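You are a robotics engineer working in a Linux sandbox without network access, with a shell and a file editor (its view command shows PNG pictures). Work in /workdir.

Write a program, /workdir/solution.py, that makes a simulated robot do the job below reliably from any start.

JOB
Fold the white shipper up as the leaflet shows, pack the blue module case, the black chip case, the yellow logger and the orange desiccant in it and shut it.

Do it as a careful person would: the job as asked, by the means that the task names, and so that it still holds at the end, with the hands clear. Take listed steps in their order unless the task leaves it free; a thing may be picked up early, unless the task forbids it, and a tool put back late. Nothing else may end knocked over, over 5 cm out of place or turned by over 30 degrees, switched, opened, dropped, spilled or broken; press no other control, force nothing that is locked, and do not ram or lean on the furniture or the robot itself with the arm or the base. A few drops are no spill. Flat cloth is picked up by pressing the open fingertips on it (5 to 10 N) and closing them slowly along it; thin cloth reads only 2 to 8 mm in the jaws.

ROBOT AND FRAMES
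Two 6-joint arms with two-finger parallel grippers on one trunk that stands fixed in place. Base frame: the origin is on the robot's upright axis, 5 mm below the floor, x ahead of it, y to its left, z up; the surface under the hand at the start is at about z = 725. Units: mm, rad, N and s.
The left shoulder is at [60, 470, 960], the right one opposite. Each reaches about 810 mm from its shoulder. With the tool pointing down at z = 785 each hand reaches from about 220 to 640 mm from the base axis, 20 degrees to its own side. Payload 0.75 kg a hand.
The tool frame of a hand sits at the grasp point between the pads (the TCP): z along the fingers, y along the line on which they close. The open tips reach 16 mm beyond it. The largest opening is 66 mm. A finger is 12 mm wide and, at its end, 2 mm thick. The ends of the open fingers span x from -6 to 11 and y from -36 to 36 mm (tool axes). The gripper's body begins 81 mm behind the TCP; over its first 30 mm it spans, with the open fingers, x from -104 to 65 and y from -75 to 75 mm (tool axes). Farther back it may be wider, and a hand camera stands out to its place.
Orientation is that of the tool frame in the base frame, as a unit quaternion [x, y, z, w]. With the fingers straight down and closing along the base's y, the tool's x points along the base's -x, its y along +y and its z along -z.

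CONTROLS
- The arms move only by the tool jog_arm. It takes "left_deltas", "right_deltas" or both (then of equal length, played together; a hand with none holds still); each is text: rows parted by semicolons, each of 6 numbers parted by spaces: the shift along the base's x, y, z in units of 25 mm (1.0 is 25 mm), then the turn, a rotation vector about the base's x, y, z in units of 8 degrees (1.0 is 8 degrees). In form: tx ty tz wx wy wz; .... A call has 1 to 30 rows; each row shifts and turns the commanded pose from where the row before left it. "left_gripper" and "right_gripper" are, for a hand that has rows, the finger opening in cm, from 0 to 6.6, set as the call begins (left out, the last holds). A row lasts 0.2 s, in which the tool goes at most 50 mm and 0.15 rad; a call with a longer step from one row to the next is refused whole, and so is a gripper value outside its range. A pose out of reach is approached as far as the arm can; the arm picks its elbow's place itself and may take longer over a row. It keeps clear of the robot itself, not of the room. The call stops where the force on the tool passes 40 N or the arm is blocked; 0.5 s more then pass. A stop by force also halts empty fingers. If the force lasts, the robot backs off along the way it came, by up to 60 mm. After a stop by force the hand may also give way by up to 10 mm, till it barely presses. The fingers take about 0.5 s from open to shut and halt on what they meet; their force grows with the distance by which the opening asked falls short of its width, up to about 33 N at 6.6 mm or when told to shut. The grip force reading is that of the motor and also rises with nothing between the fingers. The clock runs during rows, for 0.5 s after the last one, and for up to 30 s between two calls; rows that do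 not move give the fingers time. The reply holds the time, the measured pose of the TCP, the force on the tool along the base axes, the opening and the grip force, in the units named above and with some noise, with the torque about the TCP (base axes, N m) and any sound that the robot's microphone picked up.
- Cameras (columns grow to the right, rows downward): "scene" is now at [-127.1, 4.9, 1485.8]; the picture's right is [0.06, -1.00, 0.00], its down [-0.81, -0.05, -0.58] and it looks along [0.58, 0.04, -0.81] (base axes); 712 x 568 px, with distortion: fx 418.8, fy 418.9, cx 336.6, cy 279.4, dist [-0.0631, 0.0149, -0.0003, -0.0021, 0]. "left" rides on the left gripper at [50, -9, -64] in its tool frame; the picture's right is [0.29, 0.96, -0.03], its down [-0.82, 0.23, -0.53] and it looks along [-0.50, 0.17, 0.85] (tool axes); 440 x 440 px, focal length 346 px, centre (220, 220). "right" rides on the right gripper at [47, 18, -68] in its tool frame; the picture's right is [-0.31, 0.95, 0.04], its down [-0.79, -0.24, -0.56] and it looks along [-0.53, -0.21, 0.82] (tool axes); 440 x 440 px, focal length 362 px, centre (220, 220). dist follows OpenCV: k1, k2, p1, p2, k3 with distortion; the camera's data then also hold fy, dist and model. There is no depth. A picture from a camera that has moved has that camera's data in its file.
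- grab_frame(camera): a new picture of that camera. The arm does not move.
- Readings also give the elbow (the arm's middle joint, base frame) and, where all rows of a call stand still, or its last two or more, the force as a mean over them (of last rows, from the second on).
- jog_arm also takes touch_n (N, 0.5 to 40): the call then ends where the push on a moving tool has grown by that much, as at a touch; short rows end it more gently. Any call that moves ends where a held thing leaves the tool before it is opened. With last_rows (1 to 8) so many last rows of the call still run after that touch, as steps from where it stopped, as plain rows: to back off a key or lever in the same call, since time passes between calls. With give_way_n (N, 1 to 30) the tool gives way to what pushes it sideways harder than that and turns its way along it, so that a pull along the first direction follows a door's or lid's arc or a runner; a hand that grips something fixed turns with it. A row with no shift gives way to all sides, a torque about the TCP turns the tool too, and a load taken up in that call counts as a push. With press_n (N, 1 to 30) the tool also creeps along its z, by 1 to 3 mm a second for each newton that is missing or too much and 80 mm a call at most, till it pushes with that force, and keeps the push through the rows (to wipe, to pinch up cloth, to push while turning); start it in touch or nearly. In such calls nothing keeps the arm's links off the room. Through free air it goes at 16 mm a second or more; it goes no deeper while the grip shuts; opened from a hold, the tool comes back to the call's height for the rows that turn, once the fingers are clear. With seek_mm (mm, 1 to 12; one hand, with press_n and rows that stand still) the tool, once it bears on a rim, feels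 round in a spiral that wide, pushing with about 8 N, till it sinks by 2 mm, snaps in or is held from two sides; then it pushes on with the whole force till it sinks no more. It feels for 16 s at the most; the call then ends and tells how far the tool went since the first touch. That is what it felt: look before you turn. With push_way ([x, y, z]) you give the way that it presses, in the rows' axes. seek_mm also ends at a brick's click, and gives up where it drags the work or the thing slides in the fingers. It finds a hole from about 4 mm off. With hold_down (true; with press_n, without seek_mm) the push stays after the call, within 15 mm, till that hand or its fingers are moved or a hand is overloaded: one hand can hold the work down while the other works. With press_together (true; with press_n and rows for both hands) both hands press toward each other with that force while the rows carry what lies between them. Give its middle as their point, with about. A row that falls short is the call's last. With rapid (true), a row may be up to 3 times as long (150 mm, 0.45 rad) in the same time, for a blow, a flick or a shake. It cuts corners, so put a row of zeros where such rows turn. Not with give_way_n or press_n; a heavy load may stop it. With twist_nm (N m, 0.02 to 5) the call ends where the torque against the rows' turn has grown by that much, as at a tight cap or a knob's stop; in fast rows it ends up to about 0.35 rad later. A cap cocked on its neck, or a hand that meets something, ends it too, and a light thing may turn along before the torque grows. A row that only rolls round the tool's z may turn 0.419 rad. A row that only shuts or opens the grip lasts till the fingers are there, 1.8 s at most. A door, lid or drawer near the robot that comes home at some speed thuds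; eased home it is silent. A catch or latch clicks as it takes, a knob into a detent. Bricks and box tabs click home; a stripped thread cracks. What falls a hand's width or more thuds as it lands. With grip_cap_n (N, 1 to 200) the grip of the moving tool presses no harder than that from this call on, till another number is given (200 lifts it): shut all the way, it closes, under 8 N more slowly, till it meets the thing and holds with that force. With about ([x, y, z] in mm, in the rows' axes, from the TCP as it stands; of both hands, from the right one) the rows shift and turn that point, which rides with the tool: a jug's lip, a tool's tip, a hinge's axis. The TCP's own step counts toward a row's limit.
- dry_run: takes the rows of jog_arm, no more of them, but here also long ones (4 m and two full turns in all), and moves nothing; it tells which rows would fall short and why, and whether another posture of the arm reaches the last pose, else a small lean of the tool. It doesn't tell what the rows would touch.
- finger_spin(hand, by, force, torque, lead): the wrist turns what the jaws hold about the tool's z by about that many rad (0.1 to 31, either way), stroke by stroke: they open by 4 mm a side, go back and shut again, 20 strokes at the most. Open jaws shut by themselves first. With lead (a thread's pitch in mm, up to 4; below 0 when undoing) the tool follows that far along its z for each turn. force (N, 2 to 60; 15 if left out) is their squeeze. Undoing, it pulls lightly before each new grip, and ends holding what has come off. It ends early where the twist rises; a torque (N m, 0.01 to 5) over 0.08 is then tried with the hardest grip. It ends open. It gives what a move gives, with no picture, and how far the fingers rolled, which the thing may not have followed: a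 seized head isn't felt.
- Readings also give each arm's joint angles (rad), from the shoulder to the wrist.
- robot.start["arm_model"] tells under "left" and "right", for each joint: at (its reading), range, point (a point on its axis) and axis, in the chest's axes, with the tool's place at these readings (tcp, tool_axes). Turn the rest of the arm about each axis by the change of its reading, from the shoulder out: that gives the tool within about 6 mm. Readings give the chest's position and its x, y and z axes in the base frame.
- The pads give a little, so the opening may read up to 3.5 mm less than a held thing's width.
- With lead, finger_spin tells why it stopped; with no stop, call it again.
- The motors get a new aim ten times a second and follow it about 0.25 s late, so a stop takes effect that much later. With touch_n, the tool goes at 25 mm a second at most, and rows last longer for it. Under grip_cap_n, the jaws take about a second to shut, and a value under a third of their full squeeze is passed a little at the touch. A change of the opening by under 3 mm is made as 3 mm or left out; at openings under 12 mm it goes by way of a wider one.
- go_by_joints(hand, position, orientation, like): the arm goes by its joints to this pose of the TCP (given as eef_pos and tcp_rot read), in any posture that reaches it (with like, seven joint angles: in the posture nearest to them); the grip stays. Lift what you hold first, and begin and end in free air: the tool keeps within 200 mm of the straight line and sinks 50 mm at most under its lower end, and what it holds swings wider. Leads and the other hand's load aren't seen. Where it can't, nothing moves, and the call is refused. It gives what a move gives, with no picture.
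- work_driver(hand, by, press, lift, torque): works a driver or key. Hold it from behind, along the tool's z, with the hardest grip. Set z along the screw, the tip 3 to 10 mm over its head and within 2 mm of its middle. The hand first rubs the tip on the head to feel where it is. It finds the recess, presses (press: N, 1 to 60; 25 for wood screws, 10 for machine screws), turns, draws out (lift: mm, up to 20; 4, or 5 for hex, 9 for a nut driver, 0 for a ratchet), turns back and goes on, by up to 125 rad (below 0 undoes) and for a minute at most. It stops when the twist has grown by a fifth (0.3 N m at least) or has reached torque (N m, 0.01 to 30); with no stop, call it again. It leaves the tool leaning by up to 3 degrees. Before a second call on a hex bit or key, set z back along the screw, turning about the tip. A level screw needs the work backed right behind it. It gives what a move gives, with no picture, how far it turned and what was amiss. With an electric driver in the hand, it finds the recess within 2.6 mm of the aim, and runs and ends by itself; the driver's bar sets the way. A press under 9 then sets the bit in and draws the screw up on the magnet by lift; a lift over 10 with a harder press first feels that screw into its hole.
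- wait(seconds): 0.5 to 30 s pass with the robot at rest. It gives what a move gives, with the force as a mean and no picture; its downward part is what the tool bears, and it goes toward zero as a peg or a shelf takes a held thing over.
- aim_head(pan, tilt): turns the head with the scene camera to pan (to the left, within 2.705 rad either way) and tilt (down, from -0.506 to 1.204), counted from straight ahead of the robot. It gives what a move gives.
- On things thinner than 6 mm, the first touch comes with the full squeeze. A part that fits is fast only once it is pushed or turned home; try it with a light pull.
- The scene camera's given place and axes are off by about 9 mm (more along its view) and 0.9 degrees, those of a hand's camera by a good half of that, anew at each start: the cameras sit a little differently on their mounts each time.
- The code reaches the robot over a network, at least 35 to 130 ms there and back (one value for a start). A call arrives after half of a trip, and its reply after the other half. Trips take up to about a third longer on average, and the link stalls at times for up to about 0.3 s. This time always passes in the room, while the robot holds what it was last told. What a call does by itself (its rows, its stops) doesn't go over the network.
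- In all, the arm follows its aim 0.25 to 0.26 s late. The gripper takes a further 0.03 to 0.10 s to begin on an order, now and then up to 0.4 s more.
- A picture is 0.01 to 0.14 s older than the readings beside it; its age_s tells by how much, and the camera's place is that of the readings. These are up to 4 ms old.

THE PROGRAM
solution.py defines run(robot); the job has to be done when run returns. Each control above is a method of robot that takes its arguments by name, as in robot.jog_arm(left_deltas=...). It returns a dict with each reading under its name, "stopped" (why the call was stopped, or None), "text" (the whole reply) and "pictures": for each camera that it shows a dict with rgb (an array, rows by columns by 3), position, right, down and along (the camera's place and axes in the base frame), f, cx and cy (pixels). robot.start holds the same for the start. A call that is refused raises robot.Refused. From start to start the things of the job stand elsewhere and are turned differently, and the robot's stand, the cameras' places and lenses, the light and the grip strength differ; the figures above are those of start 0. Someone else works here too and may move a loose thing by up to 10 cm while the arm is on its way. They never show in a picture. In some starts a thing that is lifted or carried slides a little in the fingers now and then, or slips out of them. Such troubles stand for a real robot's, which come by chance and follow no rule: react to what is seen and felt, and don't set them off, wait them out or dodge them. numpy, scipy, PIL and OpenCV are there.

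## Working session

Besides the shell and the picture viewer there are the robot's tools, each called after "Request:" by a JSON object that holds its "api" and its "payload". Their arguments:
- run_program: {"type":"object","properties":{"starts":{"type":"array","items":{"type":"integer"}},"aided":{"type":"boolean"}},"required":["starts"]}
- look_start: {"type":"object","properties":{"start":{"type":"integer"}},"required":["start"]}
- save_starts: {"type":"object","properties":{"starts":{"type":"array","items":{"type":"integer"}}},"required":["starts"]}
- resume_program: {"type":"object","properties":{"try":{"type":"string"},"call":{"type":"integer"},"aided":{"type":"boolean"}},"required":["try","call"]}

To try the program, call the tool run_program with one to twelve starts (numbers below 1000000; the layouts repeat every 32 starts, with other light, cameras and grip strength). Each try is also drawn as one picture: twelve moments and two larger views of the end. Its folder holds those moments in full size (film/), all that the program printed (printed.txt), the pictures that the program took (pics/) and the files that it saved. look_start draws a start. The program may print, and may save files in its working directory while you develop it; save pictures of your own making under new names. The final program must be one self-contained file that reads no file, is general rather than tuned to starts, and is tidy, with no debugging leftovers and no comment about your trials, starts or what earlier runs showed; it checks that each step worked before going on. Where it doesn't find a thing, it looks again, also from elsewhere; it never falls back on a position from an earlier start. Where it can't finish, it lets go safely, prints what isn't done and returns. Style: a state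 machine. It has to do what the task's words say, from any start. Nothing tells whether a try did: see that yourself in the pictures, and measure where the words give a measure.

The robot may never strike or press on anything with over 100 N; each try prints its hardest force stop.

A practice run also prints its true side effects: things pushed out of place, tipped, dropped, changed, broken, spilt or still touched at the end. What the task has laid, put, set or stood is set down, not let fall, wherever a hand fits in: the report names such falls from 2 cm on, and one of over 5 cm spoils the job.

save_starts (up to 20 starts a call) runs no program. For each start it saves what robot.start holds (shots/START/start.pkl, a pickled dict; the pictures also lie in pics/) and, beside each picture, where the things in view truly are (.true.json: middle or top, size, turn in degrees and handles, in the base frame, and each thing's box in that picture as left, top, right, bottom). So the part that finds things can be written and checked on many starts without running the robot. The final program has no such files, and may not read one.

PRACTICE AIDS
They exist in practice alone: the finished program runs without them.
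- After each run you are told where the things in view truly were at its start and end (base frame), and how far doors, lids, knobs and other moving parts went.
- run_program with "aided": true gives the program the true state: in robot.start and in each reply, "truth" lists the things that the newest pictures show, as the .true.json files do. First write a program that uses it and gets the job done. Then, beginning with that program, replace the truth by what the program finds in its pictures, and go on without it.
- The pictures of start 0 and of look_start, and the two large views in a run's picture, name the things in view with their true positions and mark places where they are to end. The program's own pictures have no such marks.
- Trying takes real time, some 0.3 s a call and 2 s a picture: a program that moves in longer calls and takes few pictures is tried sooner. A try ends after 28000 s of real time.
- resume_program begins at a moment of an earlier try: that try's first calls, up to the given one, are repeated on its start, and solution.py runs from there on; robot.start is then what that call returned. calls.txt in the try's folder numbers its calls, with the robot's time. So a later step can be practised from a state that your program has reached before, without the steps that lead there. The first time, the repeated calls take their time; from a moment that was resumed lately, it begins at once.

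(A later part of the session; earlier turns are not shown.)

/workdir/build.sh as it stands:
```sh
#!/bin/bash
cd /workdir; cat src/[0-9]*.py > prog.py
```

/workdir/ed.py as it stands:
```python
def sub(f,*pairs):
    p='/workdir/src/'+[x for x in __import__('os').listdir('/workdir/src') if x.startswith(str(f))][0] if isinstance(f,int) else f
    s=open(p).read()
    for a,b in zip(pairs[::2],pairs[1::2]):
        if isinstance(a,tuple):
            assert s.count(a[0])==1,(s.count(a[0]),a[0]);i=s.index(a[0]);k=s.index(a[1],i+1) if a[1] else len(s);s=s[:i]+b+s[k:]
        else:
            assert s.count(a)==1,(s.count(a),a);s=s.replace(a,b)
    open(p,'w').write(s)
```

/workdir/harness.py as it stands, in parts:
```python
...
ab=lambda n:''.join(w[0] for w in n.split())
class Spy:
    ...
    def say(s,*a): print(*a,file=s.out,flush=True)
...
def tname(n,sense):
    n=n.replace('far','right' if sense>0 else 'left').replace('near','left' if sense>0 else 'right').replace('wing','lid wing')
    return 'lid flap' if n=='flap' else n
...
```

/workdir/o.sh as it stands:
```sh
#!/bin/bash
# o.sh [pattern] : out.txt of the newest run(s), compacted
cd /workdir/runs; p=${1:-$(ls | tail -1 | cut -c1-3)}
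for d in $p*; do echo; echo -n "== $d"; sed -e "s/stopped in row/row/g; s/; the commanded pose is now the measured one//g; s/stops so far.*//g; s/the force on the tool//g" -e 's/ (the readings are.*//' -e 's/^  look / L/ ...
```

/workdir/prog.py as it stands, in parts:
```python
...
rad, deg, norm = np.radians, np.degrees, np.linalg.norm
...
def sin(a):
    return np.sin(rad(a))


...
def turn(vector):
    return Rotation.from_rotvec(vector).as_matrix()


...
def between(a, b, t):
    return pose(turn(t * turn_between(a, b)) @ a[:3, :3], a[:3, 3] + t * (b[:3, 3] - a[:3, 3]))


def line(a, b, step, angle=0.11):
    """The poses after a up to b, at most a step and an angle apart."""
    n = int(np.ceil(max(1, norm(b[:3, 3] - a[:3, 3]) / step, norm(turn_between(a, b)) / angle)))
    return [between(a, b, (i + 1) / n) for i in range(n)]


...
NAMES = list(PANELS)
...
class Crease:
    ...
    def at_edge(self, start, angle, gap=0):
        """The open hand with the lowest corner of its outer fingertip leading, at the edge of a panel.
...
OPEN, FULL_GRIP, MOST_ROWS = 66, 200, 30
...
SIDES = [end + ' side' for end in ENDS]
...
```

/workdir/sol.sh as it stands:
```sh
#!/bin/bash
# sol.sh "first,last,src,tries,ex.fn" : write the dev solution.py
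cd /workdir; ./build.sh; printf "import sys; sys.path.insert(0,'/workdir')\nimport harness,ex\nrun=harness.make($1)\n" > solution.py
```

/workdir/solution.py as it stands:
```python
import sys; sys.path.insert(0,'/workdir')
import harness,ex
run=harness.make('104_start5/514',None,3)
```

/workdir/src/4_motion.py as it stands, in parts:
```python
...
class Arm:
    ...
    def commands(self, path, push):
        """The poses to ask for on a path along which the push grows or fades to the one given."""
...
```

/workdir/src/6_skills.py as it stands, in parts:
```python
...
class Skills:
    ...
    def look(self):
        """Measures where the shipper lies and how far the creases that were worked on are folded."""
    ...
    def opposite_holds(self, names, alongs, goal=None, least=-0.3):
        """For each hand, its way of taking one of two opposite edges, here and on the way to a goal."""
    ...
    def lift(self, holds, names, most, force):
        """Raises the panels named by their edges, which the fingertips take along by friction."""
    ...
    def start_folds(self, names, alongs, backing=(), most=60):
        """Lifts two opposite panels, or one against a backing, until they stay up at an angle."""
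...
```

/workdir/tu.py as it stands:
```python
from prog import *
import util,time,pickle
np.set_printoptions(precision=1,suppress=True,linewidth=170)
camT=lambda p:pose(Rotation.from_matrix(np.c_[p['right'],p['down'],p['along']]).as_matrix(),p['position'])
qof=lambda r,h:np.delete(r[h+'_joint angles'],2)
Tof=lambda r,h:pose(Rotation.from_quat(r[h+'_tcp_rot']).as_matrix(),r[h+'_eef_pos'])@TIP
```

```bash
cd /workdir && export OMP_NUM_THREADS=1 OPENBLAS_NUM_THREADS=1 && python3 - <<'E'
from ed import sub
sub(4,"ndimage.maximum_filter1d","maximum_filter1d")
sub(1,"import map_coordinates","import map_coordinates, maximum_filter1d")
E
./build.sh; python3 mock.py | cut -c1-120 | grep -v "^[0-9]* 419,-*57\( [a-z]*\)*$"; ./sol.sh "'104_start5/514',None,3"
```

```text
0 419,-57 row:-0.02@[1675,1341]
1 419,-57 row:0.0@[1675,1341]
3 419,-57 yel ora body:-3@[1511,1499]
5 419,-57 bla ora row:0.0@[1675,1341]
6 419,-57 ora row:0.02@[1675,1341]
14 419,-57 yel ora row:0.02@[1675,1341]
15 419,-57 bla yel row:0.01@[1675,1341]
18 419,-57 blu bla row:-0.04@[1675,1341]
24 419,-57 bla yel row:-0.02@[1675,1341]
```

Request:
{"api": "resume_program", "payload": {"try": "104_start5", "call": 514, "aided": true}}

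```text
start 5: the program ran to its end; ended at 1503 s after 112 calls; force stops 0; side effects: none; picture: runs/105_start5/film.png
truly, at the start (base frame, mm): white shipper middle [448.0, -92.0, 726.0], turned 33.0 degrees; blue module case middle [337.0, 446.0, 734.0], turned -40.0 degrees; white shipper inside top [447.0, -91.0, 728.0], turned 33.0 degrees; black chip case middle [534.0, 261.0, 733.0], turned 125.0 degrees; yellow logger middle [494.0, -440.0, 734.0], turned -24.0 degrees; orange desiccant middle [401.0, -312.0, 735.0], turned -64.0 degrees; white shipper left side middle [342.0, -160.0, 726.0], turned to 0.0 degrees (shut 90.0, open 0.0); white shipper left front ear middle [403.0, -255.0, 726.0], turned to -0.0 degrees (shut 90.0, open 0.0); white shipper front wall middle [509.0, -186.0, 726.0], turned to -0.0 degrees (shut 90.0, open 0.0); white shipper left back ear middle [282.0, -67.0, 726.0], turned to 0.0 degrees (shut 90.0, open 0.0); white shipper wall top middle [524.0, -209.0, 726.0], turned to -0.0 degrees (shut 90.0, open 0.0); white shipper inner wall middle [538.0, -232.0, 726.0], turned to -0.0 degrees (shut 90.0, open 0.0); white shipper back wall middle [388.0, 2.0, 726.0], turned to -0.0 degrees (shut 90.0, open 0.0); white shipper lid middle [331.0, 91.0, 726.0], turned to -0.0 degrees (shut 90.0, open 0.0); white shipper right lid wing middle [427.0, 156.0, 726.0], turned to 0.0 degrees (shut 90.0, open 0.0); white shipper lid flap middle [276.0, 176.0, 726.0], turned to 0.0 degrees (shut 90.0, open 0.0)
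truly, at the end (base frame, mm): 
truly, parts that move: white shipper left side turns from 90 (shut) to 0 (open) degrees: 0 at the start, 0 to 146.6 on the way, 89.5 at the end; white shipper left front ear turns from 90 (shut) to 0 (open) degrees: -0 at the start, -27.9 to 131.8 on the way, 89.6 at the end; white shipper front wall turns from 90 (shut) to 0 (open) degrees: -0 at the start, -0 to 91.4 on the way, 89.4 at the end; white shipper left back ear turns from 90 (shut) to 0 (open) degrees: 0 at the start, -27.9 to 145.7 on the way, 89.6 at the end; white shipper wall top turns from 90 (shut) to 0 (open) degrees: -0 at the start, -0 to 91.4 on the way, 91.2 at the end; white shipper inner wall turns from 90 (shut) to 0 (open) degrees: -0 at the start, -0 to 109.9 on the way, 88 at the end; white shipper back wall turns from 90 (shut) to 0 (open) degrees: -0 at the start, -0.4 to 90.5 on the way, 88.9 at the end; white shipper lid turns from 90 (shut) to 0 (open) degrees: -0 at the start, -2.6 to 93.5 on the way, 93.4 at the end
```

```bash
cd /workdir && ./o.sh | cut -c1-480
```

```text
== 105_start5
514 pack: |  item 518 blue  [330. 445.] err [-6.9 -0.8] 1 [0.  2.3] |  item 545 black [451. 431.] err [-7.5  0.9] 0 [-1.4  4.3] |  !! 563 [row 10 right hand: the held thing left the tool] |  SETBACK 566 the yellow logger is not in the jaws [pack, 1675, transfer, 1343]
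569 recover:
583 clear:
583 square:
585 pack:
600 shut:
626 None:
```

```bash
cd /workdir && export OMP_NUM_THREADS=1 OPENBLAS_NUM_THREADS=1 && python3 - <<'E'
from ed import sub
sub(4,"""        plans = {move.arm: move.arm.commands(move.path + move.path[-1:] * (count - len(move.path)), move.push)
                 for move in moves}
""","""        plans = in_short_rows({arm: arm.commands(path + path[-1:] * (count - len(path)), push)
                               for arm, path, _, push in moves})
""",
"class Arm:",'''def in_short_rows(plans):
    """The arms' plans, with each row that is too long for one of them cut up for both."""
    steps = {arm: list(zip([arm.command] + plan, plan)) for arm, plan in plans.items()}
    counts = np.max([[len(line(a, b, 48, 0.145)) for a, b in pairs] for pairs in steps.values()], 0)
    return {arm: [between(a, b, (k + 1) / count) for (a, b), count in zip(pairs, counts) for k in range(count)]
            for arm, pairs in steps.items()}


class Arm:''')
E
./build.sh; python3 mock.py 0 18 | cut -c1-120 ; ./sol.sh "None,None,2"
```

```text
0 419,-57
18 419,-57 blu bla
```

Request:
{"api": "run_program", "payload": {"starts": [4,10,28,29], "aided": true}}

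```text
start 4: the program ran to its end; ended at 439 s after 219 calls; force stops 0; side effects: none; picture: runs/106_start4/film.png
truly, at the start (base frame, mm): white shipper middle [457.0, -125.0, 727.0], turned 35.0 degrees; blue module case middle [607.0, -408.0, 733.0], turned 83.0 degrees; white shipper inside top [456.0, -124.0, 728.0], turned 35.0 degrees; black chip case middle [489.0, 293.0, 734.0], turned -96.0 degrees; yellow logger middle [392.0, 414.0, 734.0], turned -62.0 degrees; orange desiccant middle [303.0, -411.0, 735.0], turned 161.0 degrees; white shipper lid middle [331.0, 52.0, 727.0], turned to 0.0 degrees (shut 90.0, open 0.0); white shipper lid flap middle [273.0, 135.0, 727.0], turned to 0.0 degrees (shut 90.0, open 0.0); white shipper right lid wing middle [424.0, 122.0, 727.0], turned to 0.0 degrees (shut 90.0, open 0.0); white shipper back wall middle [393.0, -34.0, 727.0], turned to -0.0 degrees (shut 90.0, open 0.0); white shipper left lid wing middle [235.0, -12.0, 727.0], turned to 0.0 degrees (shut 90.0, open 0.0); white shipper left side middle [354.0, -198.0, 727.0], turned to 0.0 degrees (shut 90.0, open 0.0); white shipper right back ear middle [496.0, 38.0, 727.0], turned to 0.0 degrees (shut 90.0, open 0.0); white shipper left front ear middle [419.0, -290.0, 727.0], turned to -0.0 degrees (shut 90.0, open 0.0); white shipper left back ear middle [290.0, -108.0, 727.0], turned to 0.0 degrees (shut 90.0, open 0.0); white shipper front wall middle [521.0, -216.0, 727.0], turned to -0.0 degrees (shut 90.0, open 0.0)
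truly, at the end (base frame, mm): white shipper middle [418.0, -70.0, 727.0], turned 0.0 degrees; blue module case middle [607.0, -408.0, 733.0], turned 83.0 degrees; black chip case middle [508.0, 430.0, 734.0], turned -150.0 degrees; orange desiccant middle [303.0, -411.0, 735.0], turned 161.0 degrees; white shipper left side middle [291.0, -69.0, 727.0], turned to 0.6 degrees (shut 90.0, open 0.0); white shipper right side middle [544.0, -70.0, 727.0], turned to -0.0 degrees (shut 90.0, open 0.0); white shipper right back ear middle [544.0, 41.0, 727.0], turned to 0.7 degrees (shut 90.0, open 0.0); white shipper left back ear middle [292.0, 41.0, 727.0], turned to 0.5 degrees (shut 90.0, open 0.0); white shipper left front ear middle [291.0, -182.0, 727.0], turned to 1.0 degrees (shut 90.0, open 0.0); white shipper right front ear middle [543.0, -182.0, 727.0], turned to 0.9 degrees (shut 90.0, open 0.0); white shipper back wall middle [418.0, 42.0, 727.0], turned to 0.0 degrees (shut 90.0, open 0.0); white shipper front wall middle [417.0, -181.0, 727.0], turned to 0.2 degrees (shut 90.0, open 0.0); white shipper wall top middle [417.0, -209.0, 727.0], turned to 0.2 degrees (shut 90.0, open 0.0); white shipper right lid wing middle [534.0, 151.0, 727.0], turned to 0.4 degrees (shut 90.0, open 0.0); white shipper left lid wing middle [302.0, 151.0, 727.0], turned to 0.0 degrees (shut 90.0, open 0.0); white shipper inner wall middle [417.0, -236.0, 727.0], turned to 0.2 degrees (shut 90.0, open 0.0)
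truly, parts that move: white shipper lid turns from 90 (shut) to 0 (open) degrees: 0 at the start, -0.1 to 1.1 on the way, -0 at the end; white shipper lid flap turns from 90 (shut) to 0 (open) degrees: 0 at the start, 0 to 0.1 on the way, 0 at the end; white shipper right lid wing turns from 90 (shut) to 0 (open) degrees: 0 at the start, 0 to 0.4 on the way, 0.4 at the end; white shipper back wall turns from 90 (shut) to 0 (open) degrees: -0 at the start, -1.1 to 0.9 on the way, 0 at the end; white shipper left lid wing turns from 90 (shut) to 0 (open) degrees: 0 at the start, 0 to 0 on the way, 0 at the end; white shipper left side turns from 90 (shut) to 0 (open) degrees: 0 at the start, 0 to 8.2 on the way, 0.6 at the end; white shipper right back ear turns from 90 (shut) to 0 (open) degrees: 0 at the start, 0 to 0.8 on the way, 0.7 at the end; white shipper left front ear turns from 90 (shut) to 0 (open) degrees: -0 at the start, -0 to 1.1 on the way, 1 at the end

start 10: the program ran to its end; ended at 437 s after 211 calls; force stops 0; side effects: shipper is still touched; picture: runs/106_start10/film.png
truly, at the start (base frame, mm): white shipper middle [477.0, 22.0, 716.0], turned 179.0 degrees; blue module case middle [531.0, 472.0, 723.0], turned 70.0 degrees; white shipper inside top [477.0, 20.0, 717.0], turned 179.0 degrees; black chip case middle [321.0, -405.0, 723.0], turned -74.0 degrees; yellow logger middle [259.0, -496.0, 723.0], turned -22.0 degrees; orange desiccant middle [506.0, 309.0, 724.0], turned 175.0 degrees; white shipper right front ear middle [353.0, 136.0, 716.0], turned to -0.0 degrees (shut 90.0, open 0.0); white shipper wall top middle [479.0, 161.0, 716.0], turned to -0.0 degrees (shut 90.0, open 0.0); white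 shipper front wall middle [479.0, 133.0, 716.0], turned to -0.0 degrees (shut 90.0, open 0.0); white shipper inner wall middle [480.0, 188.0, 716.0], turned to -0.0 degrees (shut 90.0, open 0.0); white shipper right side middle [351.0, 24.0, 716.0], turned to 0.0 degrees (shut 90.0, open 0.0); white shipper right lid wing middle [357.0, -197.0, 716.0], turned to 0.0 degrees (shut 90.0, open 0.0); white shipper lid middle [473.0, -196.0, 716.0], turned to 0.0 degrees (shut 90.0, open 0.0); white shipper right back ear middle [349.0, -87.0, 716.0], turned to 0.0 degrees (shut 90.0, open 0.0); white shipper left front ear middle [605.0, 132.0, 716.0], turned to -0.0 degrees (shut 90.0, open 0.0); white shipper lid flap middle [471.0, -297.0, 716.0], turned to 0.0 degrees (shut 90.0, open 0.0)
truly, at the end (base frame, mm): white shipper middle [412.0, 90.0, 716.0], turned -174.0 degrees; blue module case middle [531.0, 472.0, 723.0], turned 70.0 degrees; black chip case middle [321.0, -405.0, 723.0], turned -74.0 degrees; yellow logger middle [259.0, -496.0, 723.0], turned -22.0 degrees; orange desiccant middle [506.0, 309.0, 724.0], turned 175.0 degrees; white shipper right side middle [286.0, 77.0, 716.0], turned to 1.0 degrees (shut 90.0, open 0.0); white shipper left side middle [537.0, 103.0, 716.0], turned to 1.3 degrees (shut 90.0, open 0.0); white shipper left back ear middle [548.0, -7.0, 717.0], turned to 0.7 degrees (shut 90.0, open 0.0); white shipper right back ear middle [298.0, -33.0, 716.0], turned to 0.6 degrees (shut 90.0, open 0.0); white shipper right front ear middle [275.0, 189.0, 717.0], turned to 0.7 degrees (shut 90.0, open 0.0); white shipper left front ear middle [526.0, 215.0, 716.0], turned to 0.1 degrees (shut 90.0, open 0.0); white shipper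 back wall middle [423.0, -21.0, 716.0], turned to 0.0 degrees (shut 90.0, open 0.0); white shipper front wall middle [400.0, 201.0, 716.0], turned to 0.0 degrees (shut 90.0, open 0.0); white shipper wall top middle [398.0, 228.0, 716.0], turned to -0.0 degrees (shut 90.0, open 0.0); white shipper left lid wing middle [550.0, -118.0, 716.0], turned to 0.3 degrees (shut 90.0, open 0.0); white shipper right lid wing middle [319.0, -141.0, 716.0], turned to 0.1 degrees (shut 90.0, open 0.0)
truly, parts that move: white shipper right front ear turns from 90 (shut) to 0 (open) degrees: -0 at the start, -0.2 to 1.1 on the way, 0.7 at the end; white shipper wall top turns from 90 (shut) to 0 (open) degrees: -0 at the start, -0.1 to 0.3 on the way, -0 at the end; white shipper front wall turns from 90 (shut) to 0 (open) degrees: -0 at the start, -0.4 to 0.8 on the way, 0 at the end; white shipper inner wall turns from 90 (shut) to 0 (open) degrees: -0 at the start, -0.1 to 0.3 on the way, 0.1 at the end; white shipper right side turns from 90 (shut) to 0 (open) degrees: 0 at the start, 0 to 11.6 on the way, 1 at the end; white shipper right lid wing turns from 90 (shut) to 0 (open) degrees: 0 at the start, 0 to 0.1 on the way, 0.1 at the end; white shipper lid turns from 90 (shut) to 0 (open) degrees: 0 at the start, 0 to 1.1 on the way, 0 at the end; white shipper right back ear turns from 90 (shut) to 0 (open) degrees: 0 at the start, 0 to 0.9 on the way, 0.6 at the end

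start 28: the program ran to its end; ended at 377 s after 193 calls; force stops 0; side effects: none; picture: runs/106_start28/film.png
truly, at the start (base frame, mm): white shipper middle [392.0, -98.0, 719.0], turned 176.0 degrees; blue module case middle [408.0, -509.0, 725.0], turned 18.0 degrees; white shipper inside top [392.0, -100.0, 720.0], turned 176.0 degrees; black chip case middle [249.0, -550.0, 727.0], turned -149.0 degrees; yellow logger middle [555.0, 170.0, 727.0], turned 21.0 degrees; orange desiccant middle [337.0, 196.0, 727.0], turned 62.0 degrees; white shipper front wall middle [400.0, 13.0, 719.0], turned to -0.0 degrees (shut 90.0, open 0.0); white shipper wall top middle [401.0, 41.0, 719.0], turned to -0.0 degrees (shut 90.0, open 0.0); white shipper inner wall middle [403.0, 68.0, 719.0], turned to -0.0 degrees (shut 90.0, open 0.0); white shipper right front ear middle [274.0, 22.0, 719.0], turned to -0.0 degrees (shut 90.0, open 0.0); white shipper right side middle [267.0, -90.0, 719.0], turned to 0.0 degrees (shut 90.0, open 0.0); white shipper left front ear middle [525.0, 6.0, 719.0], turned to -0.0 degrees (shut 90.0, open 0.0); white shipper lid middle [379.0, -315.0, 719.0], turned to 0.0 degrees (shut 90.0, open 0.0); white shipper lid flap middle [372.0, -416.0, 719.0], turned to 0.0 degrees (shut 90.0, open 0.0); white shipper back wall middle [385.0, -209.0, 719.0], turned to -0.0 degrees (shut 90.0, open 0.0); white shipper left side middle [518.0, -106.0, 719.0], turned to 0.0 degrees (shut 90.0, open 0.0)
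truly, at the end (base frame, mm): white shipper middle [419.0, 73.0, 719.0], turned -178.0 degrees; blue module case middle [408.0, -509.0, 725.0], turned 18.0 degrees; black chip case middle [249.0, -550.0, 727.0], turned -149.0 degrees; yellow logger middle [416.0, 436.0, 727.0], turned 151.0 degrees; orange desiccant middle [540.0, 438.0, 727.0], turned 60.0 degrees; white shipper right side middle [293.0, 68.0, 719.0], turned to 0.6 degrees (shut 90.0, open 0.0); white shipper left side middle [545.0, 78.0, 719.0], turned to 0.0 degrees (shut 90.0, open 0.0); white shipper left back ear middle [549.0, -32.0, 719.0], turned to 0.7 degrees (shut 90.0, open 0.0); white shipper right back ear middle [297.0, -42.0, 720.0], turned to 0.6 degrees (shut 90.0, open 0.0); white shipper right front ear middle [289.0, 181.0, 720.0], turned to 0.6 degrees (shut 90.0, open 0.0); white shipper left front ear middle [540.0, 191.0, 719.0], turned to 0.2 degrees (shut 90.0, open 0.0); white shipper back wall middle [423.0, -38.0, 719.0], turned to -0.1 degrees (shut 90.0, open 0.0); white shipper front wall middle [414.0, 185.0, 719.0], turned to 0.0 degrees (shut 90.0, open 0.0); white shipper wall top middle [413.0, 212.0, 719.0], turned to -0.0 degrees (shut 90.0, open 0.0); white shipper left lid wing middle [544.0, -142.0, 719.0], turned to 0.5 degrees (shut 90.0, open 0.0); white shipper right lid wing middle [312.0, -152.0, 719.0], turned to 0.0 degrees (shut 90.0, open 0.0)
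truly, parts that move: white shipper front wall turns from 90 (shut) to 0 (open) degrees: -0 at the start, -0 to 0.6 on the way, 0 at the end; white shipper wall top turns from 90 (shut) to 0 (open) degrees: -0 at the start, -0 to -0 on the way, -0 at the end; white shipper inner wall turns from 90 (shut) to 0 (open) degrees: -0 at the start, -0 to -0 on the way, 0 at the end; white shipper right front ear turns from 90 (shut) to 0 (open) degrees: -0 at the start, -0 to 0.8 on the way, 0.6 at the end; white shipper right side turns from 90 (shut) to 0 (open) degrees: 0 at the start, 0 to 12 on the way, 0.6 at the end; white shipper left front ear turns from 90 (shut) to 0 (open) degrees: -0 at the start, -0 to 0.2 on the way, 0.2 at the end; white shipper lid turns from 90 (shut) to 0 (open) degrees: 0 at the start, -0.3 to 1.2 on the way, 0 at the end; white shipper lid flap turns from 90 (shut) to 0 (open) degrees: 0 at the start, 0 to 0.1 on the way, 0 at the end

start 29: the program ran to its end; ended at 586 s after 288 calls; force stops 0; side effects: shipper left side is still touched; picture: runs/106_start29/film.png
truly, at the start (base frame, mm): white shipper middle [366.0, -42.0, 730.0], turned 36.0 degrees; blue module case middle [474.0, 364.0, 737.0], turned 166.0 degrees; white shipper inside top [365.0, -41.0, 732.0], turned 36.0 degrees; black chip case middle [536.0, -277.0, 738.0], turned 38.0 degrees; yellow logger middle [450.0, -350.0, 738.0], turned 145.0 degrees; orange desiccant middle [280.0, 401.0, 738.0], turned 120.0 degrees; white shipper left side middle [263.0, -116.0, 730.0], turned to 0.0 degrees (shut 90.0, open 0.0); white shipper front wall middle [431.0, -132.0, 730.0], turned to -0.0 degrees (shut 90.0, open 0.0); white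 shipper left front ear middle [330.0, -207.0, 730.0], turned to -0.0 degrees (shut 90.0, open 0.0); white shipper wall top middle [447.0, -155.0, 730.0], turned to -0.0 degrees (shut 90.0, open 0.0); white shipper inner wall middle [463.0, -177.0, 730.0], turned to -0.0 degrees (shut 90.0, open 0.0); white shipper back wall middle [300.0, 48.0, 730.0], turned to -0.0 degrees (shut 90.0, open 0.0); white shipper right lid wing middle [330.0, 204.0, 730.0], turned to 0.0 degrees (shut 90.0, open 0.0); white shipper right side middle [468.0, 32.0, 730.0], turned to 0.0 degrees (shut 90.0, open 0.0); white shipper lid middle [238.0, 134.0, 730.0], turned to -0.0 degrees (shut 90.0, open 0.0); white shipper right back ear middle [403.0, 121.0, 730.0], turned to 0.0 degrees (shut 90.0, open 0.0)
truly, at the end (base frame, mm): white shipper middle [420.0, -80.0, 730.0], turned -4.0 degrees; blue module case middle [474.0, 364.0, 737.0], turned 166.0 degrees; black chip case middle [421.0, -454.0, 738.0], turned 31.0 degrees; yellow logger middle [450.0, -350.0, 738.0], turned 145.0 degrees; orange desiccant middle [280.0, 401.0, 738.0], turned 120.0 degrees; white shipper left side middle [295.0, -71.0, 739.0], turned to 20.3 degrees (shut 90.0, open 0.0); white shipper right side middle [546.0, -89.0, 731.0], turned to 0.6 degrees (shut 90.0, open 0.0); white shipper right back ear middle [553.0, 22.0, 731.0], turned to 0.3 degrees (shut 90.0, open 0.0); white shipper left back ear middle [303.0, 39.0, 739.0], turned to 0.4 degrees (shut 90.0, open 0.0); white shipper left front ear middle [288.0, -183.0, 739.0], turned to -0.2 degrees (shut 90.0, open 0.0); white shipper right front ear middle [537.0, -201.0, 731.0], turned to 0.2 degrees (shut 90.0, open 0.0); white shipper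 back wall middle [428.0, 31.0, 730.0], turned to 0.0 degrees (shut 90.0, open 0.0); white shipper front wall middle [412.0, -191.0, 730.0], turned to 0.1 degrees (shut 90.0, open 0.0); white shipper wall top middle [410.0, -219.0, 730.0], turned to 0.1 degrees (shut 90.0, open 0.0); white shipper right lid wing middle [551.0, 132.0, 731.0], turned to 0.8 degrees (shut 90.0, open 0.0); white shipper left lid wing middle [320.0, 148.0, 731.0], turned to 0.6 degrees (shut 90.0, open 0.0)
truly, parts that move: white shipper left side turns from 90 (shut) to 0 (open) degrees: 0 at the start, 0 to 37.9 on the way, 20.3 at the end; white shipper front wall turns from 90 (shut) to 0 (open) degrees: -0 at the start, -0.2 to 0.9 on the way, 0.1 at the end; white shipper left front ear turns from 90 (shut) to 0 (open) degrees: -0 at the start, -0.2 to 0.5 on the way, -0.2 at the end; white shipper wall top turns from 90 (shut) to 0 (open) degrees: -0 at the start, -0.2 to 0.1 on the way, 0.1 at the end; white shipper inner wall turns from 90 (shut) to 0 (open) degrees: -0 at the start, -0.2 to 0.1 on the way, 0.1 at the end; white shipper back wall turns from 90 (shut) to 0 (open) degrees: -0 at the start, -1.4 to 0.9 on the way, 0 at the end; white shipper right lid wing turns from 90 (shut) to 0 (open) degrees: 0 at the start, 0 to 0.9 on the way, 0.8 at the end; white shipper right side turns from 90 (shut) to 0 (open) degrees: 0 at the start, 0 to 14.4 on the way, 0.6 at the end
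```

```bash
cd /workdir && ./o.sh | cut -c1-480
```

```text
== 106_start10
0 survey:
58 clear:
60 square:
76 sides: | L92 fs=0 ns=1/0 |  !! 101 [row 7 right hand: the arm was blocked hand on something outside] |  SETBACK 101 row 7 right hand: the arm was blocked hand on something outside; the commanded pose i [sides, 1513, start_folds, 1232, lift, 1220]
104 recover: | L118 fs=-0 ns=1
118 clear:
119 square:
135 sides: | L151 fs=-0 ns=0/0 | L167 fs=0 ns=1/0 | L183 fs=-0 ns=-0/0 | L199 fs=1 ns=0/0 |  !! 208 [row 7 right hand: the arm was blocked hand on something outside] |  SETBACK 208 row 7 right hand: the arm was blocked hand on something outside; the commanded pose i [sides, 1513, start_folds, 1232, lift, 1220]
== 106_start28
0 survey:
58 clear: |  item 62 yello [556. 161.] err [ 0.8 -8.6] -1 [-2.8  1.2] |  item 77 orang [340. 190.] err [ 2.9 -6.1] 28 [-0.2 -0.3]
88 square:
104 sides: | L120 fs=1 ns=-0/0 |  !! 129 [row 7 right hand: the arm was blocked hand on something outside] |  SETBACK 129 row 7 right hand: the arm was blocked hand on something outside; the commanded pose i [sides, 1513, start_folds, 1232, lift, 1220]
132 recover: | L146 fs=0 ns=0
146 clear:
147 square:
163 sides: | L179 fs=0 ns=0/0 |  !! 190 [row 1 right hand: the arm was blocked hand on something outside] |  SETBACK 190 row 1 right hand: the arm was blocked hand on something outside; the commanded pose i [sides, 1513, start_folds, 1232, lift, 1220]
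== 106_start29
0 survey:
59 clear: |  item 63 black [ 539. -283.] err [ 2.7 -6. ] -1 [-0.8  4. ]
74 square:
104 sides: | L120 fs=-0 ns=-1/0 | L136 fs=0 ns=5/6 | L152 fs=1 ns=10/11 | L168 fs=0 ns=12/12 |  !! 177 [row 4 left hand: the arm was blocked hand on something outside] |  SETBACK 177 row 4 left hand: the arm was blocked hand on something outside; the commanded pose is [sides, 1513, start_folds, 1232, lift, 1220]
180 recover: | L194 fs=-1 ns=13
194 clear:
195 square:
211 sides: | L227 fs=1 ns=18/19 | L243 fs=-0 ns=18/19 | L259 fs=0 ns=18/19 | L275 fs=0 ns=18/19 |  !! 285 [row 7 left hand: the arm was blocked hand on something outside] |  SETBACK 285 row 7 left hand: the arm was blocked hand on something outside; the commanded pose is [sides, 1513, start_folds, 1232, lift, 1220]
== 106_start4
0 survey:
57 clear:
72 square:
130 sides: | L146 fs=1 ns=0/1 |  !! 157 [row 4 left hand: the arm was blocked hand on something outside] |  SETBACK 157 row 4 left hand: the arm was blocked hand on something outside; the commanded pose is [sides, 1513, start_folds, 1232, lift, 1220]
160 recover: | L174 fs=0 ns=0
174 clear:
175 square:
191 sides: | L207 fs=0 ns=0/0 |  !! 216 [row 7 left hand: the arm was blocked hand on something outside] |  SETBACK 216 row 7 left hand: the arm was blocked hand on something outside; the commanded pose is [sides, 1513, start_folds, 1232, lift, 1220]
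```

```bash
cd /workdir && cat lg.py; sed -n 1,25p lq.py; ./lg.py 106_start28 105 120 | cut -c1-170
```

```text
#!/usr/bin/env python3
"""lg.py run first last : per call, in the box frame: aim, measured tip, width, force"""
import sys,pickle,glob
sys.path.insert(0,'/workdir')
from prog import *
np.set_printoptions(precision=1,suppress=True,linewidth=190)
d=sorted(glob.glob('/workdir/runs/'+sys.argv[1]+'*'))[0];L=pickle.load(open(d+'/log.pkl','rb'))
I=lambda v:' '.join('%d'%round(x) for x in v)
for e in L:
    if not int(sys.argv[2])<=e['n']<=int(sys.argv[3]): continue
    f=e['flaws'];B=inv(e['B']) if e['B'] is not None else np.eye(4)
    T=lambda q:B@f.root@forward(e['h'],q+f.joints)
    w=([('',)]+[x for x in e['where'] if x[0] not in('call','play','go','stay')])[-1]
    print(e['n'],e['h'][0],w[0][:7],I(T(e['target'])[:3,3]),'off',I(T(e['q'])[:3,3]-T(e['target'])[:3,3]),'w',e['w'],'F',I(B[:3,:3]@e['F']),*(['dq',((e['asked']-e['q'])*1000).round().astype(int),e['drift'].astype(int)] if len(sys.argv)>4 else []))
#!/usr/bin/env python3
"""lq.py run: per lift call: finger height error, N and lateral force from wrist deflection"""
import sys,glob;sys.path.insert(0,'/workdir')
from harness import *
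def force(h,asked,q,fz,sig=2):
    P,A,T=chain(h,q);J=np.cross(A,T[:3,3]-P)/1000;tau=(asked-q+SAG*weight_torques(P,A,T))*STIFFNESS;k=[0,3,4];w=1/(PLAY*STIFFNESS)[k]
    return np.linalg.lstsq(np.vstack([J[k]*w[:,None],[0,0,1/sig]]),np.r_[tau[k]*w,fz/sig],rcond=None)[0]
if __name__=='__main__':
 for d in sorted(sum((glob.glob(f'/workdir/runs/{a}*') for a in sys.argv[1:]),[])):
  L=pickle.load(open(d+'/log.pkl','rb'));G=[];ln=lambda e:[w for w in e['where'] if w[0]=='lift'][0][1]
  for e in L:
    if any(w[0]=='lift' for w in e['where']) and e['w']>10:
        if not G or ln(e)<ln(G[-1][-1]): G.append([])
        G[-1].append(e)
  for g in G:
    e=g[-1];b=Shipper(e['B']);f=e['flaws'];tip=lambda q:f.root@forward(e['h'],q+f.joints);g=[x for x in g if x['push'].any()]
    if len(g)<2: continue
    P=lambda c,q:max(c.place(tip(q)@shift(9,s*33,0)) for s in(1,-1))
    c=min((Crease(b,n,0,0,0) for n in ('far side','near side','front wall','far wing','near wing','flap')),key=lambda c:abs(P(c,g[0]['target'])[0]-c.length-5))
    z0=P(c,g[0]['q'])[1];o=[]
    for x in [g[k] for k in (1,2,3,4,5,6) if k<len(g)]:
        F=force(x['h'],x['asked'],x['q'],x['push'][2],6);u,z=P(c,x['q']);o.append('(%.0f %.1f N%.0f y%.0f z%.0f)'%(u-np.sqrt(max(0,c.length**2-(z-z0)**2)),z-z0,-F@b.way(*c.out),F@b.way(*np.abs(c.axis)),F[2]))
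    print(d[-2:],g[0]['n'],e['h'][0],ab(c.name),'N%.0f'%norm(g[1]['push'][:2]),*o)
105 l travel 127 33 69 off 1 0 0 w 66.0 F -7 -5 4
106 r travel -125 16 63 off 0 -2 2 w 66.0 F -4 12 1
108 l land 127 33 9 off 0 1 0 w 66.0 F -7 -5 4
109 l squeeze 127 33 9 off 1 1 0 w 65.0 F -10 -8 12
110 r land -125 16 3 off 0 -2 0 w 66.0 F -4 10 4
111 r squeeze -125 16 3 off 1 -2 0 w 66.0 F -1 -1 12
112 l squeeze 120 33 8 off 0 -1 1 w 66.1 F 19 2 0
112 r squeeze -118 16 3 off 1 1 0 w 66.1 F -17 5 6
113 l lift 118 33 13 off -1 -2 -2 w 66.1 F 22 4 -5
113 r lift -117 16 8 off 1 -1 0 w 66.1 F -10 -12 -5
114 l lift 116 33 22 off -1 -7 -8 w 66.1 F 24 4 -5
114 r lift -114 16 17 off -4 -1 -3 w 66.1 F -15 -1 -5
115 l lift 112 33 30 off 0 -10 -12 w 66.1 F 25 3 -5
115 r lift -110 16 25 off -9 0 -9 w 66.1 F -18 0 -4
117 l release 112 33 30 off 0 -3 -1 w 66.0 F 8 6 -7
117 r release -110 16 25 off -2 -4 4 w 66.0 F 0 -2 -4
118 l release 112 33 85 off -1 -1 1 w 66.0 F 8 5 -4
118 r release -110 16 80 off 0 -3 2 w 66.0 F 1 -1 -4
119 l rest -70 -283 183 off -2 0 1 w 66.0 F 5 3 -1
119 r rest -72 397 183 off 1 -1 1 w 66.0 F 5 -2 -1
```

```bash
cd /workdir && cat > ex.py <<'E'
from harness import *
def show(j,spy,tag,cams=('scene',)):
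    for c in cams:
        g=spy.grab_frame(camera=c);a=g['pictures'][c]['rgb'];cv2.imwrite(f'p{spy.n:03d}k.png',a[::-1,::-1,::-1] if c!='scene' else a[130:430,200:500,::-1])
        o=[]
        for n in ['']+NAMES:
            t=spy.now.get(tname(n,j.box.sense))
            if t and (n in('','far side','near side') or abs(t.get('now',0))>3): o.append(f"{ab(n)}={t.get('now',0):.0f}@z{t['centre'][2]-j.box.floor:.0f}"+(f" x{t['centre'][0]:.0f} y{t['centre'][1]:.0f} yaw{t['yaw']:.0f} tilt{t.get('tilt')}" if not n else ''))
        spy.say('  ',spy.n,tag,c[0],*o)
def sq1(j,spy):
    play=j.rig.play
    def p(*m,**k):
        play(*m,**k)
        if len(m)==2 and m[0].push is not None and norm(m[0].push)>8: show(j,spy,'',('scene','left','right'))
    j.rig.play=p
    j.lift(j.opposite_holds(SIDES,(20,0,45)),SIDES,33,17);j.look()
E
./sol.sh "'106_start28/104','sides',1,ex.sq1"
```

```text
(no output)
```

Request:
{"api": "resume_program", "payload": {"try": "106_start28", "call": 104, "aided": true}}

```text
start 28: the program ran to its end; ended at 250 s after 28 calls; force stops 0; side effects: none; picture: runs/107_start28/film.png
truly, at the start (base frame, mm): white shipper middle [392.0, -98.0, 719.0], turned 176.0 degrees; blue module case middle [408.0, -509.0, 725.0], turned 18.0 degrees; white shipper inside top [392.0, -100.0, 720.0], turned 176.0 degrees; black chip case middle [249.0, -550.0, 727.0], turned -149.0 degrees; yellow logger middle [555.0, 170.0, 727.0], turned 21.0 degrees; orange desiccant middle [337.0, 196.0, 727.0], turned 62.0 degrees; white shipper front wall middle [400.0, 13.0, 719.0], turned to -0.0 degrees (shut 90.0, open 0.0); white shipper wall top middle [401.0, 41.0, 719.0], turned to -0.0 degrees (shut 90.0, open 0.0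); white shipper inner wall middle [403.0, 68.0, 719.0], turned to -0.0 degrees (shut 90.0, open 0.0); white shipper right front ear middle [274.0, 22.0, 719.0], turned to -0.0 degrees (shut 90.0, open 0.0); white shipper right side middle [267.0, -90.0, 719.0], turned to 0.0 degrees (shut 90.0, open 0.0); white shipper left front ear middle [525.0, 6.0, 719.0], turned to -0.0 degrees (shut 90.0, open 0.0); white shipper lid middle [379.0, -315.0, 719.0], turned to 0.0 degrees (shut 90.0, open 0.0); white shipper lid flap middle [372.0, -416.0, 719.0], turned to 0.0 degrees (shut 90.0, open 0.0); white shipper back wall middle [385.0, -209.0, 719.0], turned to -0.0 degrees (shut 90.0, open 0.0); white shipper left side middle [518.0, -106.0, 719.0], turned to 0.0 degrees (shut 90.0, open 0.0)
truly, at the end (base frame, mm): white shipper middle [421.0, 70.0, 719.0], turned -179.0 degrees; blue module case middle [408.0, -509.0, 725.0], turned 18.0 degrees; white shipper inside top [421.0, 69.0, 721.0], turned -179.0 degrees; black chip case middle [249.0, -550.0, 727.0], turned -149.0 degrees; yellow logger middle [416.0, 436.0, 727.0], turned 151.0 degrees; white shipper lid flap middle [428.0, -248.0, 719.0], turned to 0.1 degrees (shut 90.0, open 0.0); white shipper inner wall middle [417.0, 237.0, 719.0], turned to -0.1 degrees (shut 90.0, open 0.0); white shipper wall top middle [417.0, 209.0, 719.0], turned to -0.1 degrees (shut 90.0, open 0.0); white shipper right front ear middle [292.0, 180.0, 721.0], turned to 1.1 degrees (shut 90.0, open 0.0); white shipper front wall middle [418.0, 182.0, 720.0], turned to -0.5 degrees (shut 90.0, open 0.0); white shipper right lid wing middle [310.0, -153.0, 719.0], turned to -0.0 degrees (shut 90.0, open 0.0); white shipper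 lid middle [426.0, -147.0, 719.0], turned to -0.2 degrees (shut 90.0, open 0.0); white shipper left front ear middle [544.0, 186.0, 721.0], turned to 0.9 degrees (shut 90.0, open 0.0); white shipper left lid wing middle [542.0, -147.0, 719.0], turned to 0.3 degrees (shut 90.0, open 0.0); white shipper right side middle [295.0, 67.0, 720.0], turned to 0.4 degrees (shut 90.0, open 0.0); white shipper right back ear middle [297.0, -43.0, 719.0], turned to 0.6 degrees (shut 90.0, open 0.0)
truly, parts that move: white shipper front wall turns from 90 (shut) to 0 (open) degrees: -0 at the start, -0.5 to 0.6 on the way, -0.5 at the end; white shipper wall top turns from 90 (shut) to 0 (open) degrees: -0 at the start, -0.1 to -0 on the way, -0.1 at the end; white shipper inner wall turns from 90 (shut) to 0 (open) degrees: -0 at the start, -0.1 to -0 on the way, -0.1 at the end; white shipper right front ear turns from 90 (shut) to 0 (open) degrees: -0 at the start, -0 to 1.1 on the way, 1.1 at the end; white shipper right side turns from 90 (shut) to 0 (open) degrees: 0 at the start, 0 to 11.3 on the way, 0.4 at the end; white shipper left front ear turns from 90 (shut) to 0 (open) degrees: -0 at the start, -0 to 0.9 on the way, 0.9 at the end; white shipper lid turns from 90 (shut) to 0 (open) degrees: 0 at the start, -0.2 to 1.2 on the way, -0.2 at the end; white shipper lid flap turns from 90 (shut) to 0 (open) degrees: 0 at the start, 0 to 0.1 on the way, 0.1 at the end
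```

```bash
cd /workdir && cat runs/107*/out.txt | cut -c1-150; cat mont.py | head -12
```

```text
104 sides
   113  s =0@z2 x423 y64 yaw-179 tilt0 fs=0@z2 ns=-0@z2
   114  l =0@z2 x423 y64 yaw-179 tilt0 fs=0@z2 ns=-0@z2
   115  r =0@z2 x423 y64 yaw-179 tilt0 fs=0@z2 ns=-0@z2
   117  s =0@z4 x422 y66 yaw-179 tilt1 fs=9@z6 ns=6@z9
   118  l =0@z4 x422 y66 yaw-179 tilt1 fs=9@z6 ns=6@z9
   119  r =0@z4 x422 y66 yaw-179 tilt1 fs=9@z6 ns=6@z9
   121  s =0@z6 x419 y67 yaw-178 tilt1 fs=10@z9 ns=7@z11
   122  l =0@z6 x419 y67 yaw-178 tilt1 fs=10@z9 ns=7@z11
   123  r =0@z6 x419 y67 yaw-178 tilt1 fs=10@z9 ns=7@z11
   125  s =0@z9 x416 y68 yaw-177 tilt1 fs=13@z12 ns=10@z15
   126  l =0@z9 x416 y68 yaw-177 tilt1 fs=14@z12 ns=10@z16
   127  r =0@z9 x416 y68 yaw-177 tilt1 fs=14@z12 ns=10@z16
  look 132 fs=2 ns=0/0
#!/usr/bin/env python3
"""mont.py out cols size files... : montage (file may be name:x0,y0,x1,y1)"""
import sys,cv2,numpy as np,os
out,cols,size=sys.argv[1],int(sys.argv[2]),int(sys.argv[3])
ims=[]
for f in sys.argv[4:]:
    crop=None
    if ':' in f: f,c=f.split(':'); crop=list(map(int,c.split(',')))
    a=cv2.imread(f)
    if crop: a=a[crop[1]:crop[3],crop[0]:crop[2]]
    s=size/a.shape[1]; a=cv2.resize(a,None,fx=s,fy=s,interpolation=cv2.INTER_CUBIC if s>1 else cv2.INTER_AREA)
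    cv2.putText(a,os.path.basename(f)[:-4],(3,14),0,.5,(0,0,255),1,cv2.LINE_AA); ims.append(a)
```

```bash
cd /workdir && d=runs/107_start28; ./mont.py v/a.png 3 330 $d/p113k.png $d/p114k.png $d/p115k.png $d/p125k.png $d/p126k.png $d/p127k.png
```

```text
(no output)
```

View /workdir/v/a.png

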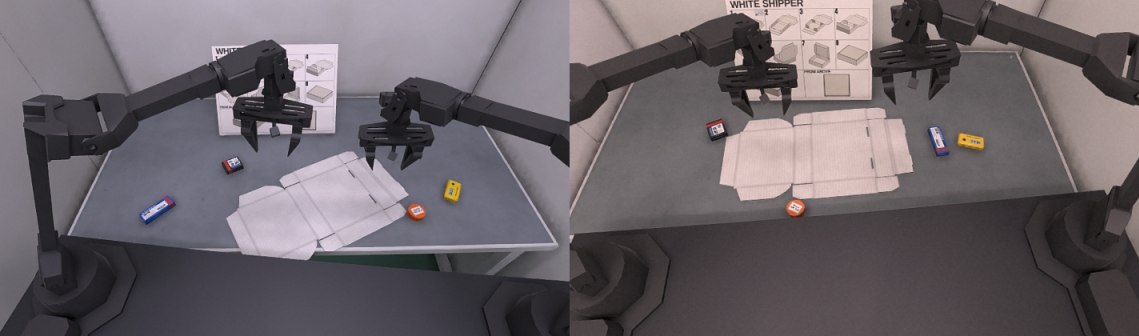

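```bash
cd /workdir && tail -2 mont.py; d=runs/107_start28; ./mont.py b 3 330 $d/p113k.png $d/p114k.png $d/p115k.png $d/p125k.png $d/p126k.png $d/p127k.png; ls -t v | head -2
```

```text
    rows.append(R)
cv2.imwrite('/workdir/v/'+out+'.png',np.vstack(rows))
b.png
a.png
```

View /workdir/v/b.png

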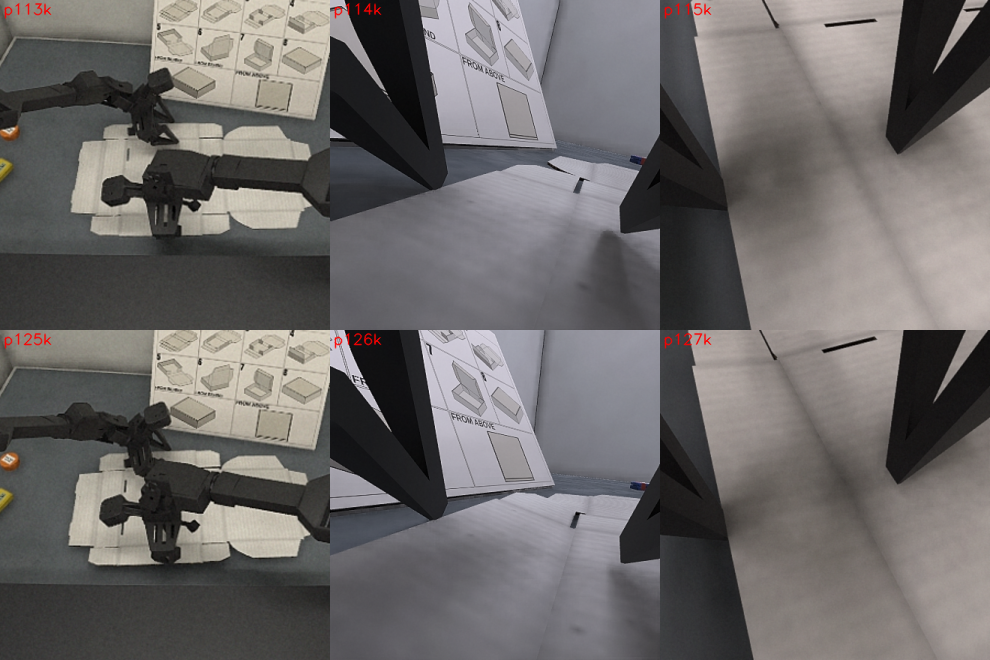

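```bash
cd /workdir && export OMP_NUM_THREADS=1 OPENBLAS_NUM_THREADS=1 && python3 - <<'E'
from ed import sub
sub(2,"turn(rad(min(1.15 * height - 5, 3)) * self.axis)","turn(min(height - 6, 18) / OPEN * self.axis)")
sub(6,"forces = [17, 19, 15, 18, 20]","forces = [14, 15, 13, 15, 14]",
"tips += [crease.at_edge(start, max(start, 60))] * (goal is None)","tips += [crease.at_edge(start, max(start, 33))] * (goal is None)")
E
cat >> ex.py <<'E'
def watch2(j,spy):
    play=j.rig.play
    def p(*m,**k):
        play(*m,**k)
        if len(m)==2 and m[0].push is not None and norm(m[0].push)>4 and any(f.name=='lift' for f in traceback.extract_stack()[-2:]): show(j,spy,'')
    j.rig.play=p
def sq2(j,spy):
    watch2(j,spy)
    j.start_folds(SIDES, (20, 0, 45, -25, -50))
    j.start_folds(['far wing', 'near wing'], (225, 245, 205, 262))
    j.start_folds(['wall top'], [0], ['flap'], most=45)
E
./build.sh; python3 mock.py 28 4 | cut -c1-170; ./sol.sh "'106_start28/104','sides',1,ex.sq2"
```

```text
28 419,57 yel ora ('SETBACK', 'wings', 'the left hand does not reach that far', [1609, 1232, 1220, 955])
4 419,-57 bla lim:-0.01@[1609,1232] arms:-4@[1609,1232]
```

```bash
cd /workdir && export OMP_NUM_THREADS=1 OPENBLAS_NUM_THREADS=1 && python3 - <<'E'
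from ed import sub
sub(2,"""        axes = turn(min(height - 6, 18) / OPEN * self.axis)""","""        roll = (min(height, self.length * max(sin(28) - sin(start), 0)) - 6) / OPEN
        axes = turn(roll * self.axis)""")
sub(6,"max(start, 33))]","max(start, 60))]")
E
./build.sh; python3 mock.py 28 4 | cut -c1-170; ./sol.sh "'106_start28/104','sides',1,ex.sq2"
```

```text
28 419,57 yel ora arms:3@[1610,1233]
4 419,-57 bla arms:3@[1610,1233]
```

Request:
{"api": "resume_program", "payload": {"try": "106_start28", "call": 104, "aided": true}}

```text
start 28: the program ran to its end; ended at 236 s after 13 calls; force stops 0; side effects: shipper is still touched; picture: runs/108_start28/film.png
truly, at the start (base frame, mm): white shipper middle [392.0, -98.0, 719.0], turned 176.0 degrees; blue module case middle [408.0, -509.0, 725.0], turned 18.0 degrees; white shipper inside top [392.0, -100.0, 720.0], turned 176.0 degrees; black chip case middle [249.0, -550.0, 727.0], turned -149.0 degrees; yellow logger middle [555.0, 170.0, 727.0], turned 21.0 degrees; orange desiccant middle [337.0, 196.0, 727.0], turned 62.0 degrees; white shipper front wall middle [400.0, 13.0, 719.0], turned to -0.0 degrees (shut 90.0, open 0.0); white shipper wall top middle [401.0, 41.0, 719.0], turned to -0.0 degrees (shut 90.0, open 0.0); white shipper inner wall middle [403.0, 68.0, 719.0], turned to -0.0 degrees (shut 90.0, open 0.0); white shipper right front ear middle [274.0, 22.0, 719.0], turned to -0.0 degrees (shut 90.0, open 0.0); white shipper right side middle [267.0, -90.0, 719.0], turned to 0.0 degrees (shut 90.0, open 0.0); white shipper left front ear middle [525.0, 6.0, 719.0], turned to -0.0 degrees (shut 90.0, open 0.0); white shipper lid middle [379.0,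 -315.0, 719.0], turned to 0.0 degrees (shut 90.0, open 0.0); white shipper lid flap middle [372.0, -416.0, 719.0], turned to 0.0 degrees (shut 90.0, open 0.0); white shipper back wall middle [385.0, -209.0, 719.0], turned to -0.0 degrees (shut 90.0, open 0.0); white shipper left side middle [518.0, -106.0, 719.0], turned to 0.0 degrees (shut 90.0, open 0.0)
truly, at the end (base frame, mm): white shipper middle [419.0, 66.0, 719.0], turned -178.0 degrees; blue module case middle [408.0, -509.0, 725.0], turned 18.0 degrees; black chip case middle [249.0, -550.0, 727.0], turned -149.0 degrees; yellow logger middle [416.0, 436.0, 727.0], turned 151.0 degrees; orange desiccant middle [540.0, 438.0, 727.0], turned 60.0 degrees; white shipper right side middle [293.0, 62.0, 721.0], turned to 5.3 degrees (shut 90.0, open 0.0); white shipper left side middle [545.0, 69.0, 721.0], turned to 5.3 degrees (shut 90.0, open 0.0); white shipper right back ear middle [296.0, -49.0, 722.0], turned to 0.7 degrees (shut 90.0, open 0.0); white shipper right front ear middle [290.0, 174.0, 721.0], turned to 0.0 degrees (shut 90.0, open 0.0); white shipper left front ear middle [541.0, 181.0, 721.0], turned to 0.0 degrees (shut 90.0, open 0.0); white shipper back wall middle [422.0, -46.0, 719.0], turned to -0.0 degrees (shut 90.0, open 0.0); white shipper front wall middle [416.0, 177.0, 719.0], turned to 0.4 degrees (shut 90.0, open 0.0); white shipper wall top middle [415.0, 205.0, 719.0], turned to -0.0 degrees (shut 90.0, open 0.0); white shipper inner wall middle [414.0, 232.0, 720.0], turned to -0.0 degrees (shut 90.0, open 0.0); white shipper right lid wing middle [309.0, -158.0, 719.0], turned to 0.0 degrees (shut 90.0, open 0.0); white shipper lid middle [425.0, -152.0, 719.0], turned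 to 0.0 degrees (shut 90.0, open 0.0)
truly, parts that move: white shipper front wall turns from 90 (shut) to 0 (open) degrees: -0 at the start, -0 to 0.4 on the way, 0.4 at the end; white shipper wall top turns from 90 (shut) to 0 (open) degrees: -0 at the start, -0 to -0 on the way, -0 at the end; white shipper inner wall turns from 90 (shut) to 0 (open) degrees: -0 at the start, -0 to -0 on the way, -0 at the end; white shipper right front ear turns from 90 (shut) to 0 (open) degrees: -0 at the start, -0 to -0 on the way, 0 at the end; white shipper right side turns from 90 (shut) to 0 (open) degrees: 0 at the start, 0 to 16.9 on the way, 5.3 at the end; white shipper left front ear turns from 90 (shut) to 0 (open) degrees: -0 at the start, -0 to -0 on the way, 0 at the end; white shipper lid turns from 90 (shut) to 0 (open) degrees: 0 at the start, 0 to 0 on the way, 0 at the end; white shipper lid flap turns from 90 (shut) to 0 (open) degrees: 0 at the start, 0 to 0 on the way, 0 at the end
```

```bash
cd /workdir && cat runs/108*/out.txt | cut -c1-150
```

```text
104 sides
   114  s =0@z4 x420 y66 yaw-179 tilt1 fs=9@z5 ns=6@z9
   116  s =0@z3 x420 y65 yaw-179 tilt1 fs=18@z9 ns=17@z11
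  !! 117 ['stopped in row 7 (left hand): the arm was blocked (hand on something outside); the commanded pose is now the measured one']
^^^^^^^^^^^^^^^^^^^^^^^^^
  File "/workdir/ex.py", line 20, in p
    play(*m,**k)
    ~~~~^^^^^^^^
  File "/workdir/prog.py", line 963, in play
    row = self.call('jog_arm', **settings,
                    **{f'{arm.name}_deltas': arm.rows(plan[:MOST_ROWS]) for arm, plan in plans.items()})
  File "/workdir/prog.py", line 949, in call
    raise Setback(trouble)
prog.Setback: stopped in row 7 (left hand): the arm was blocked (hand on something outside); the commanded pose is now the measured one
```

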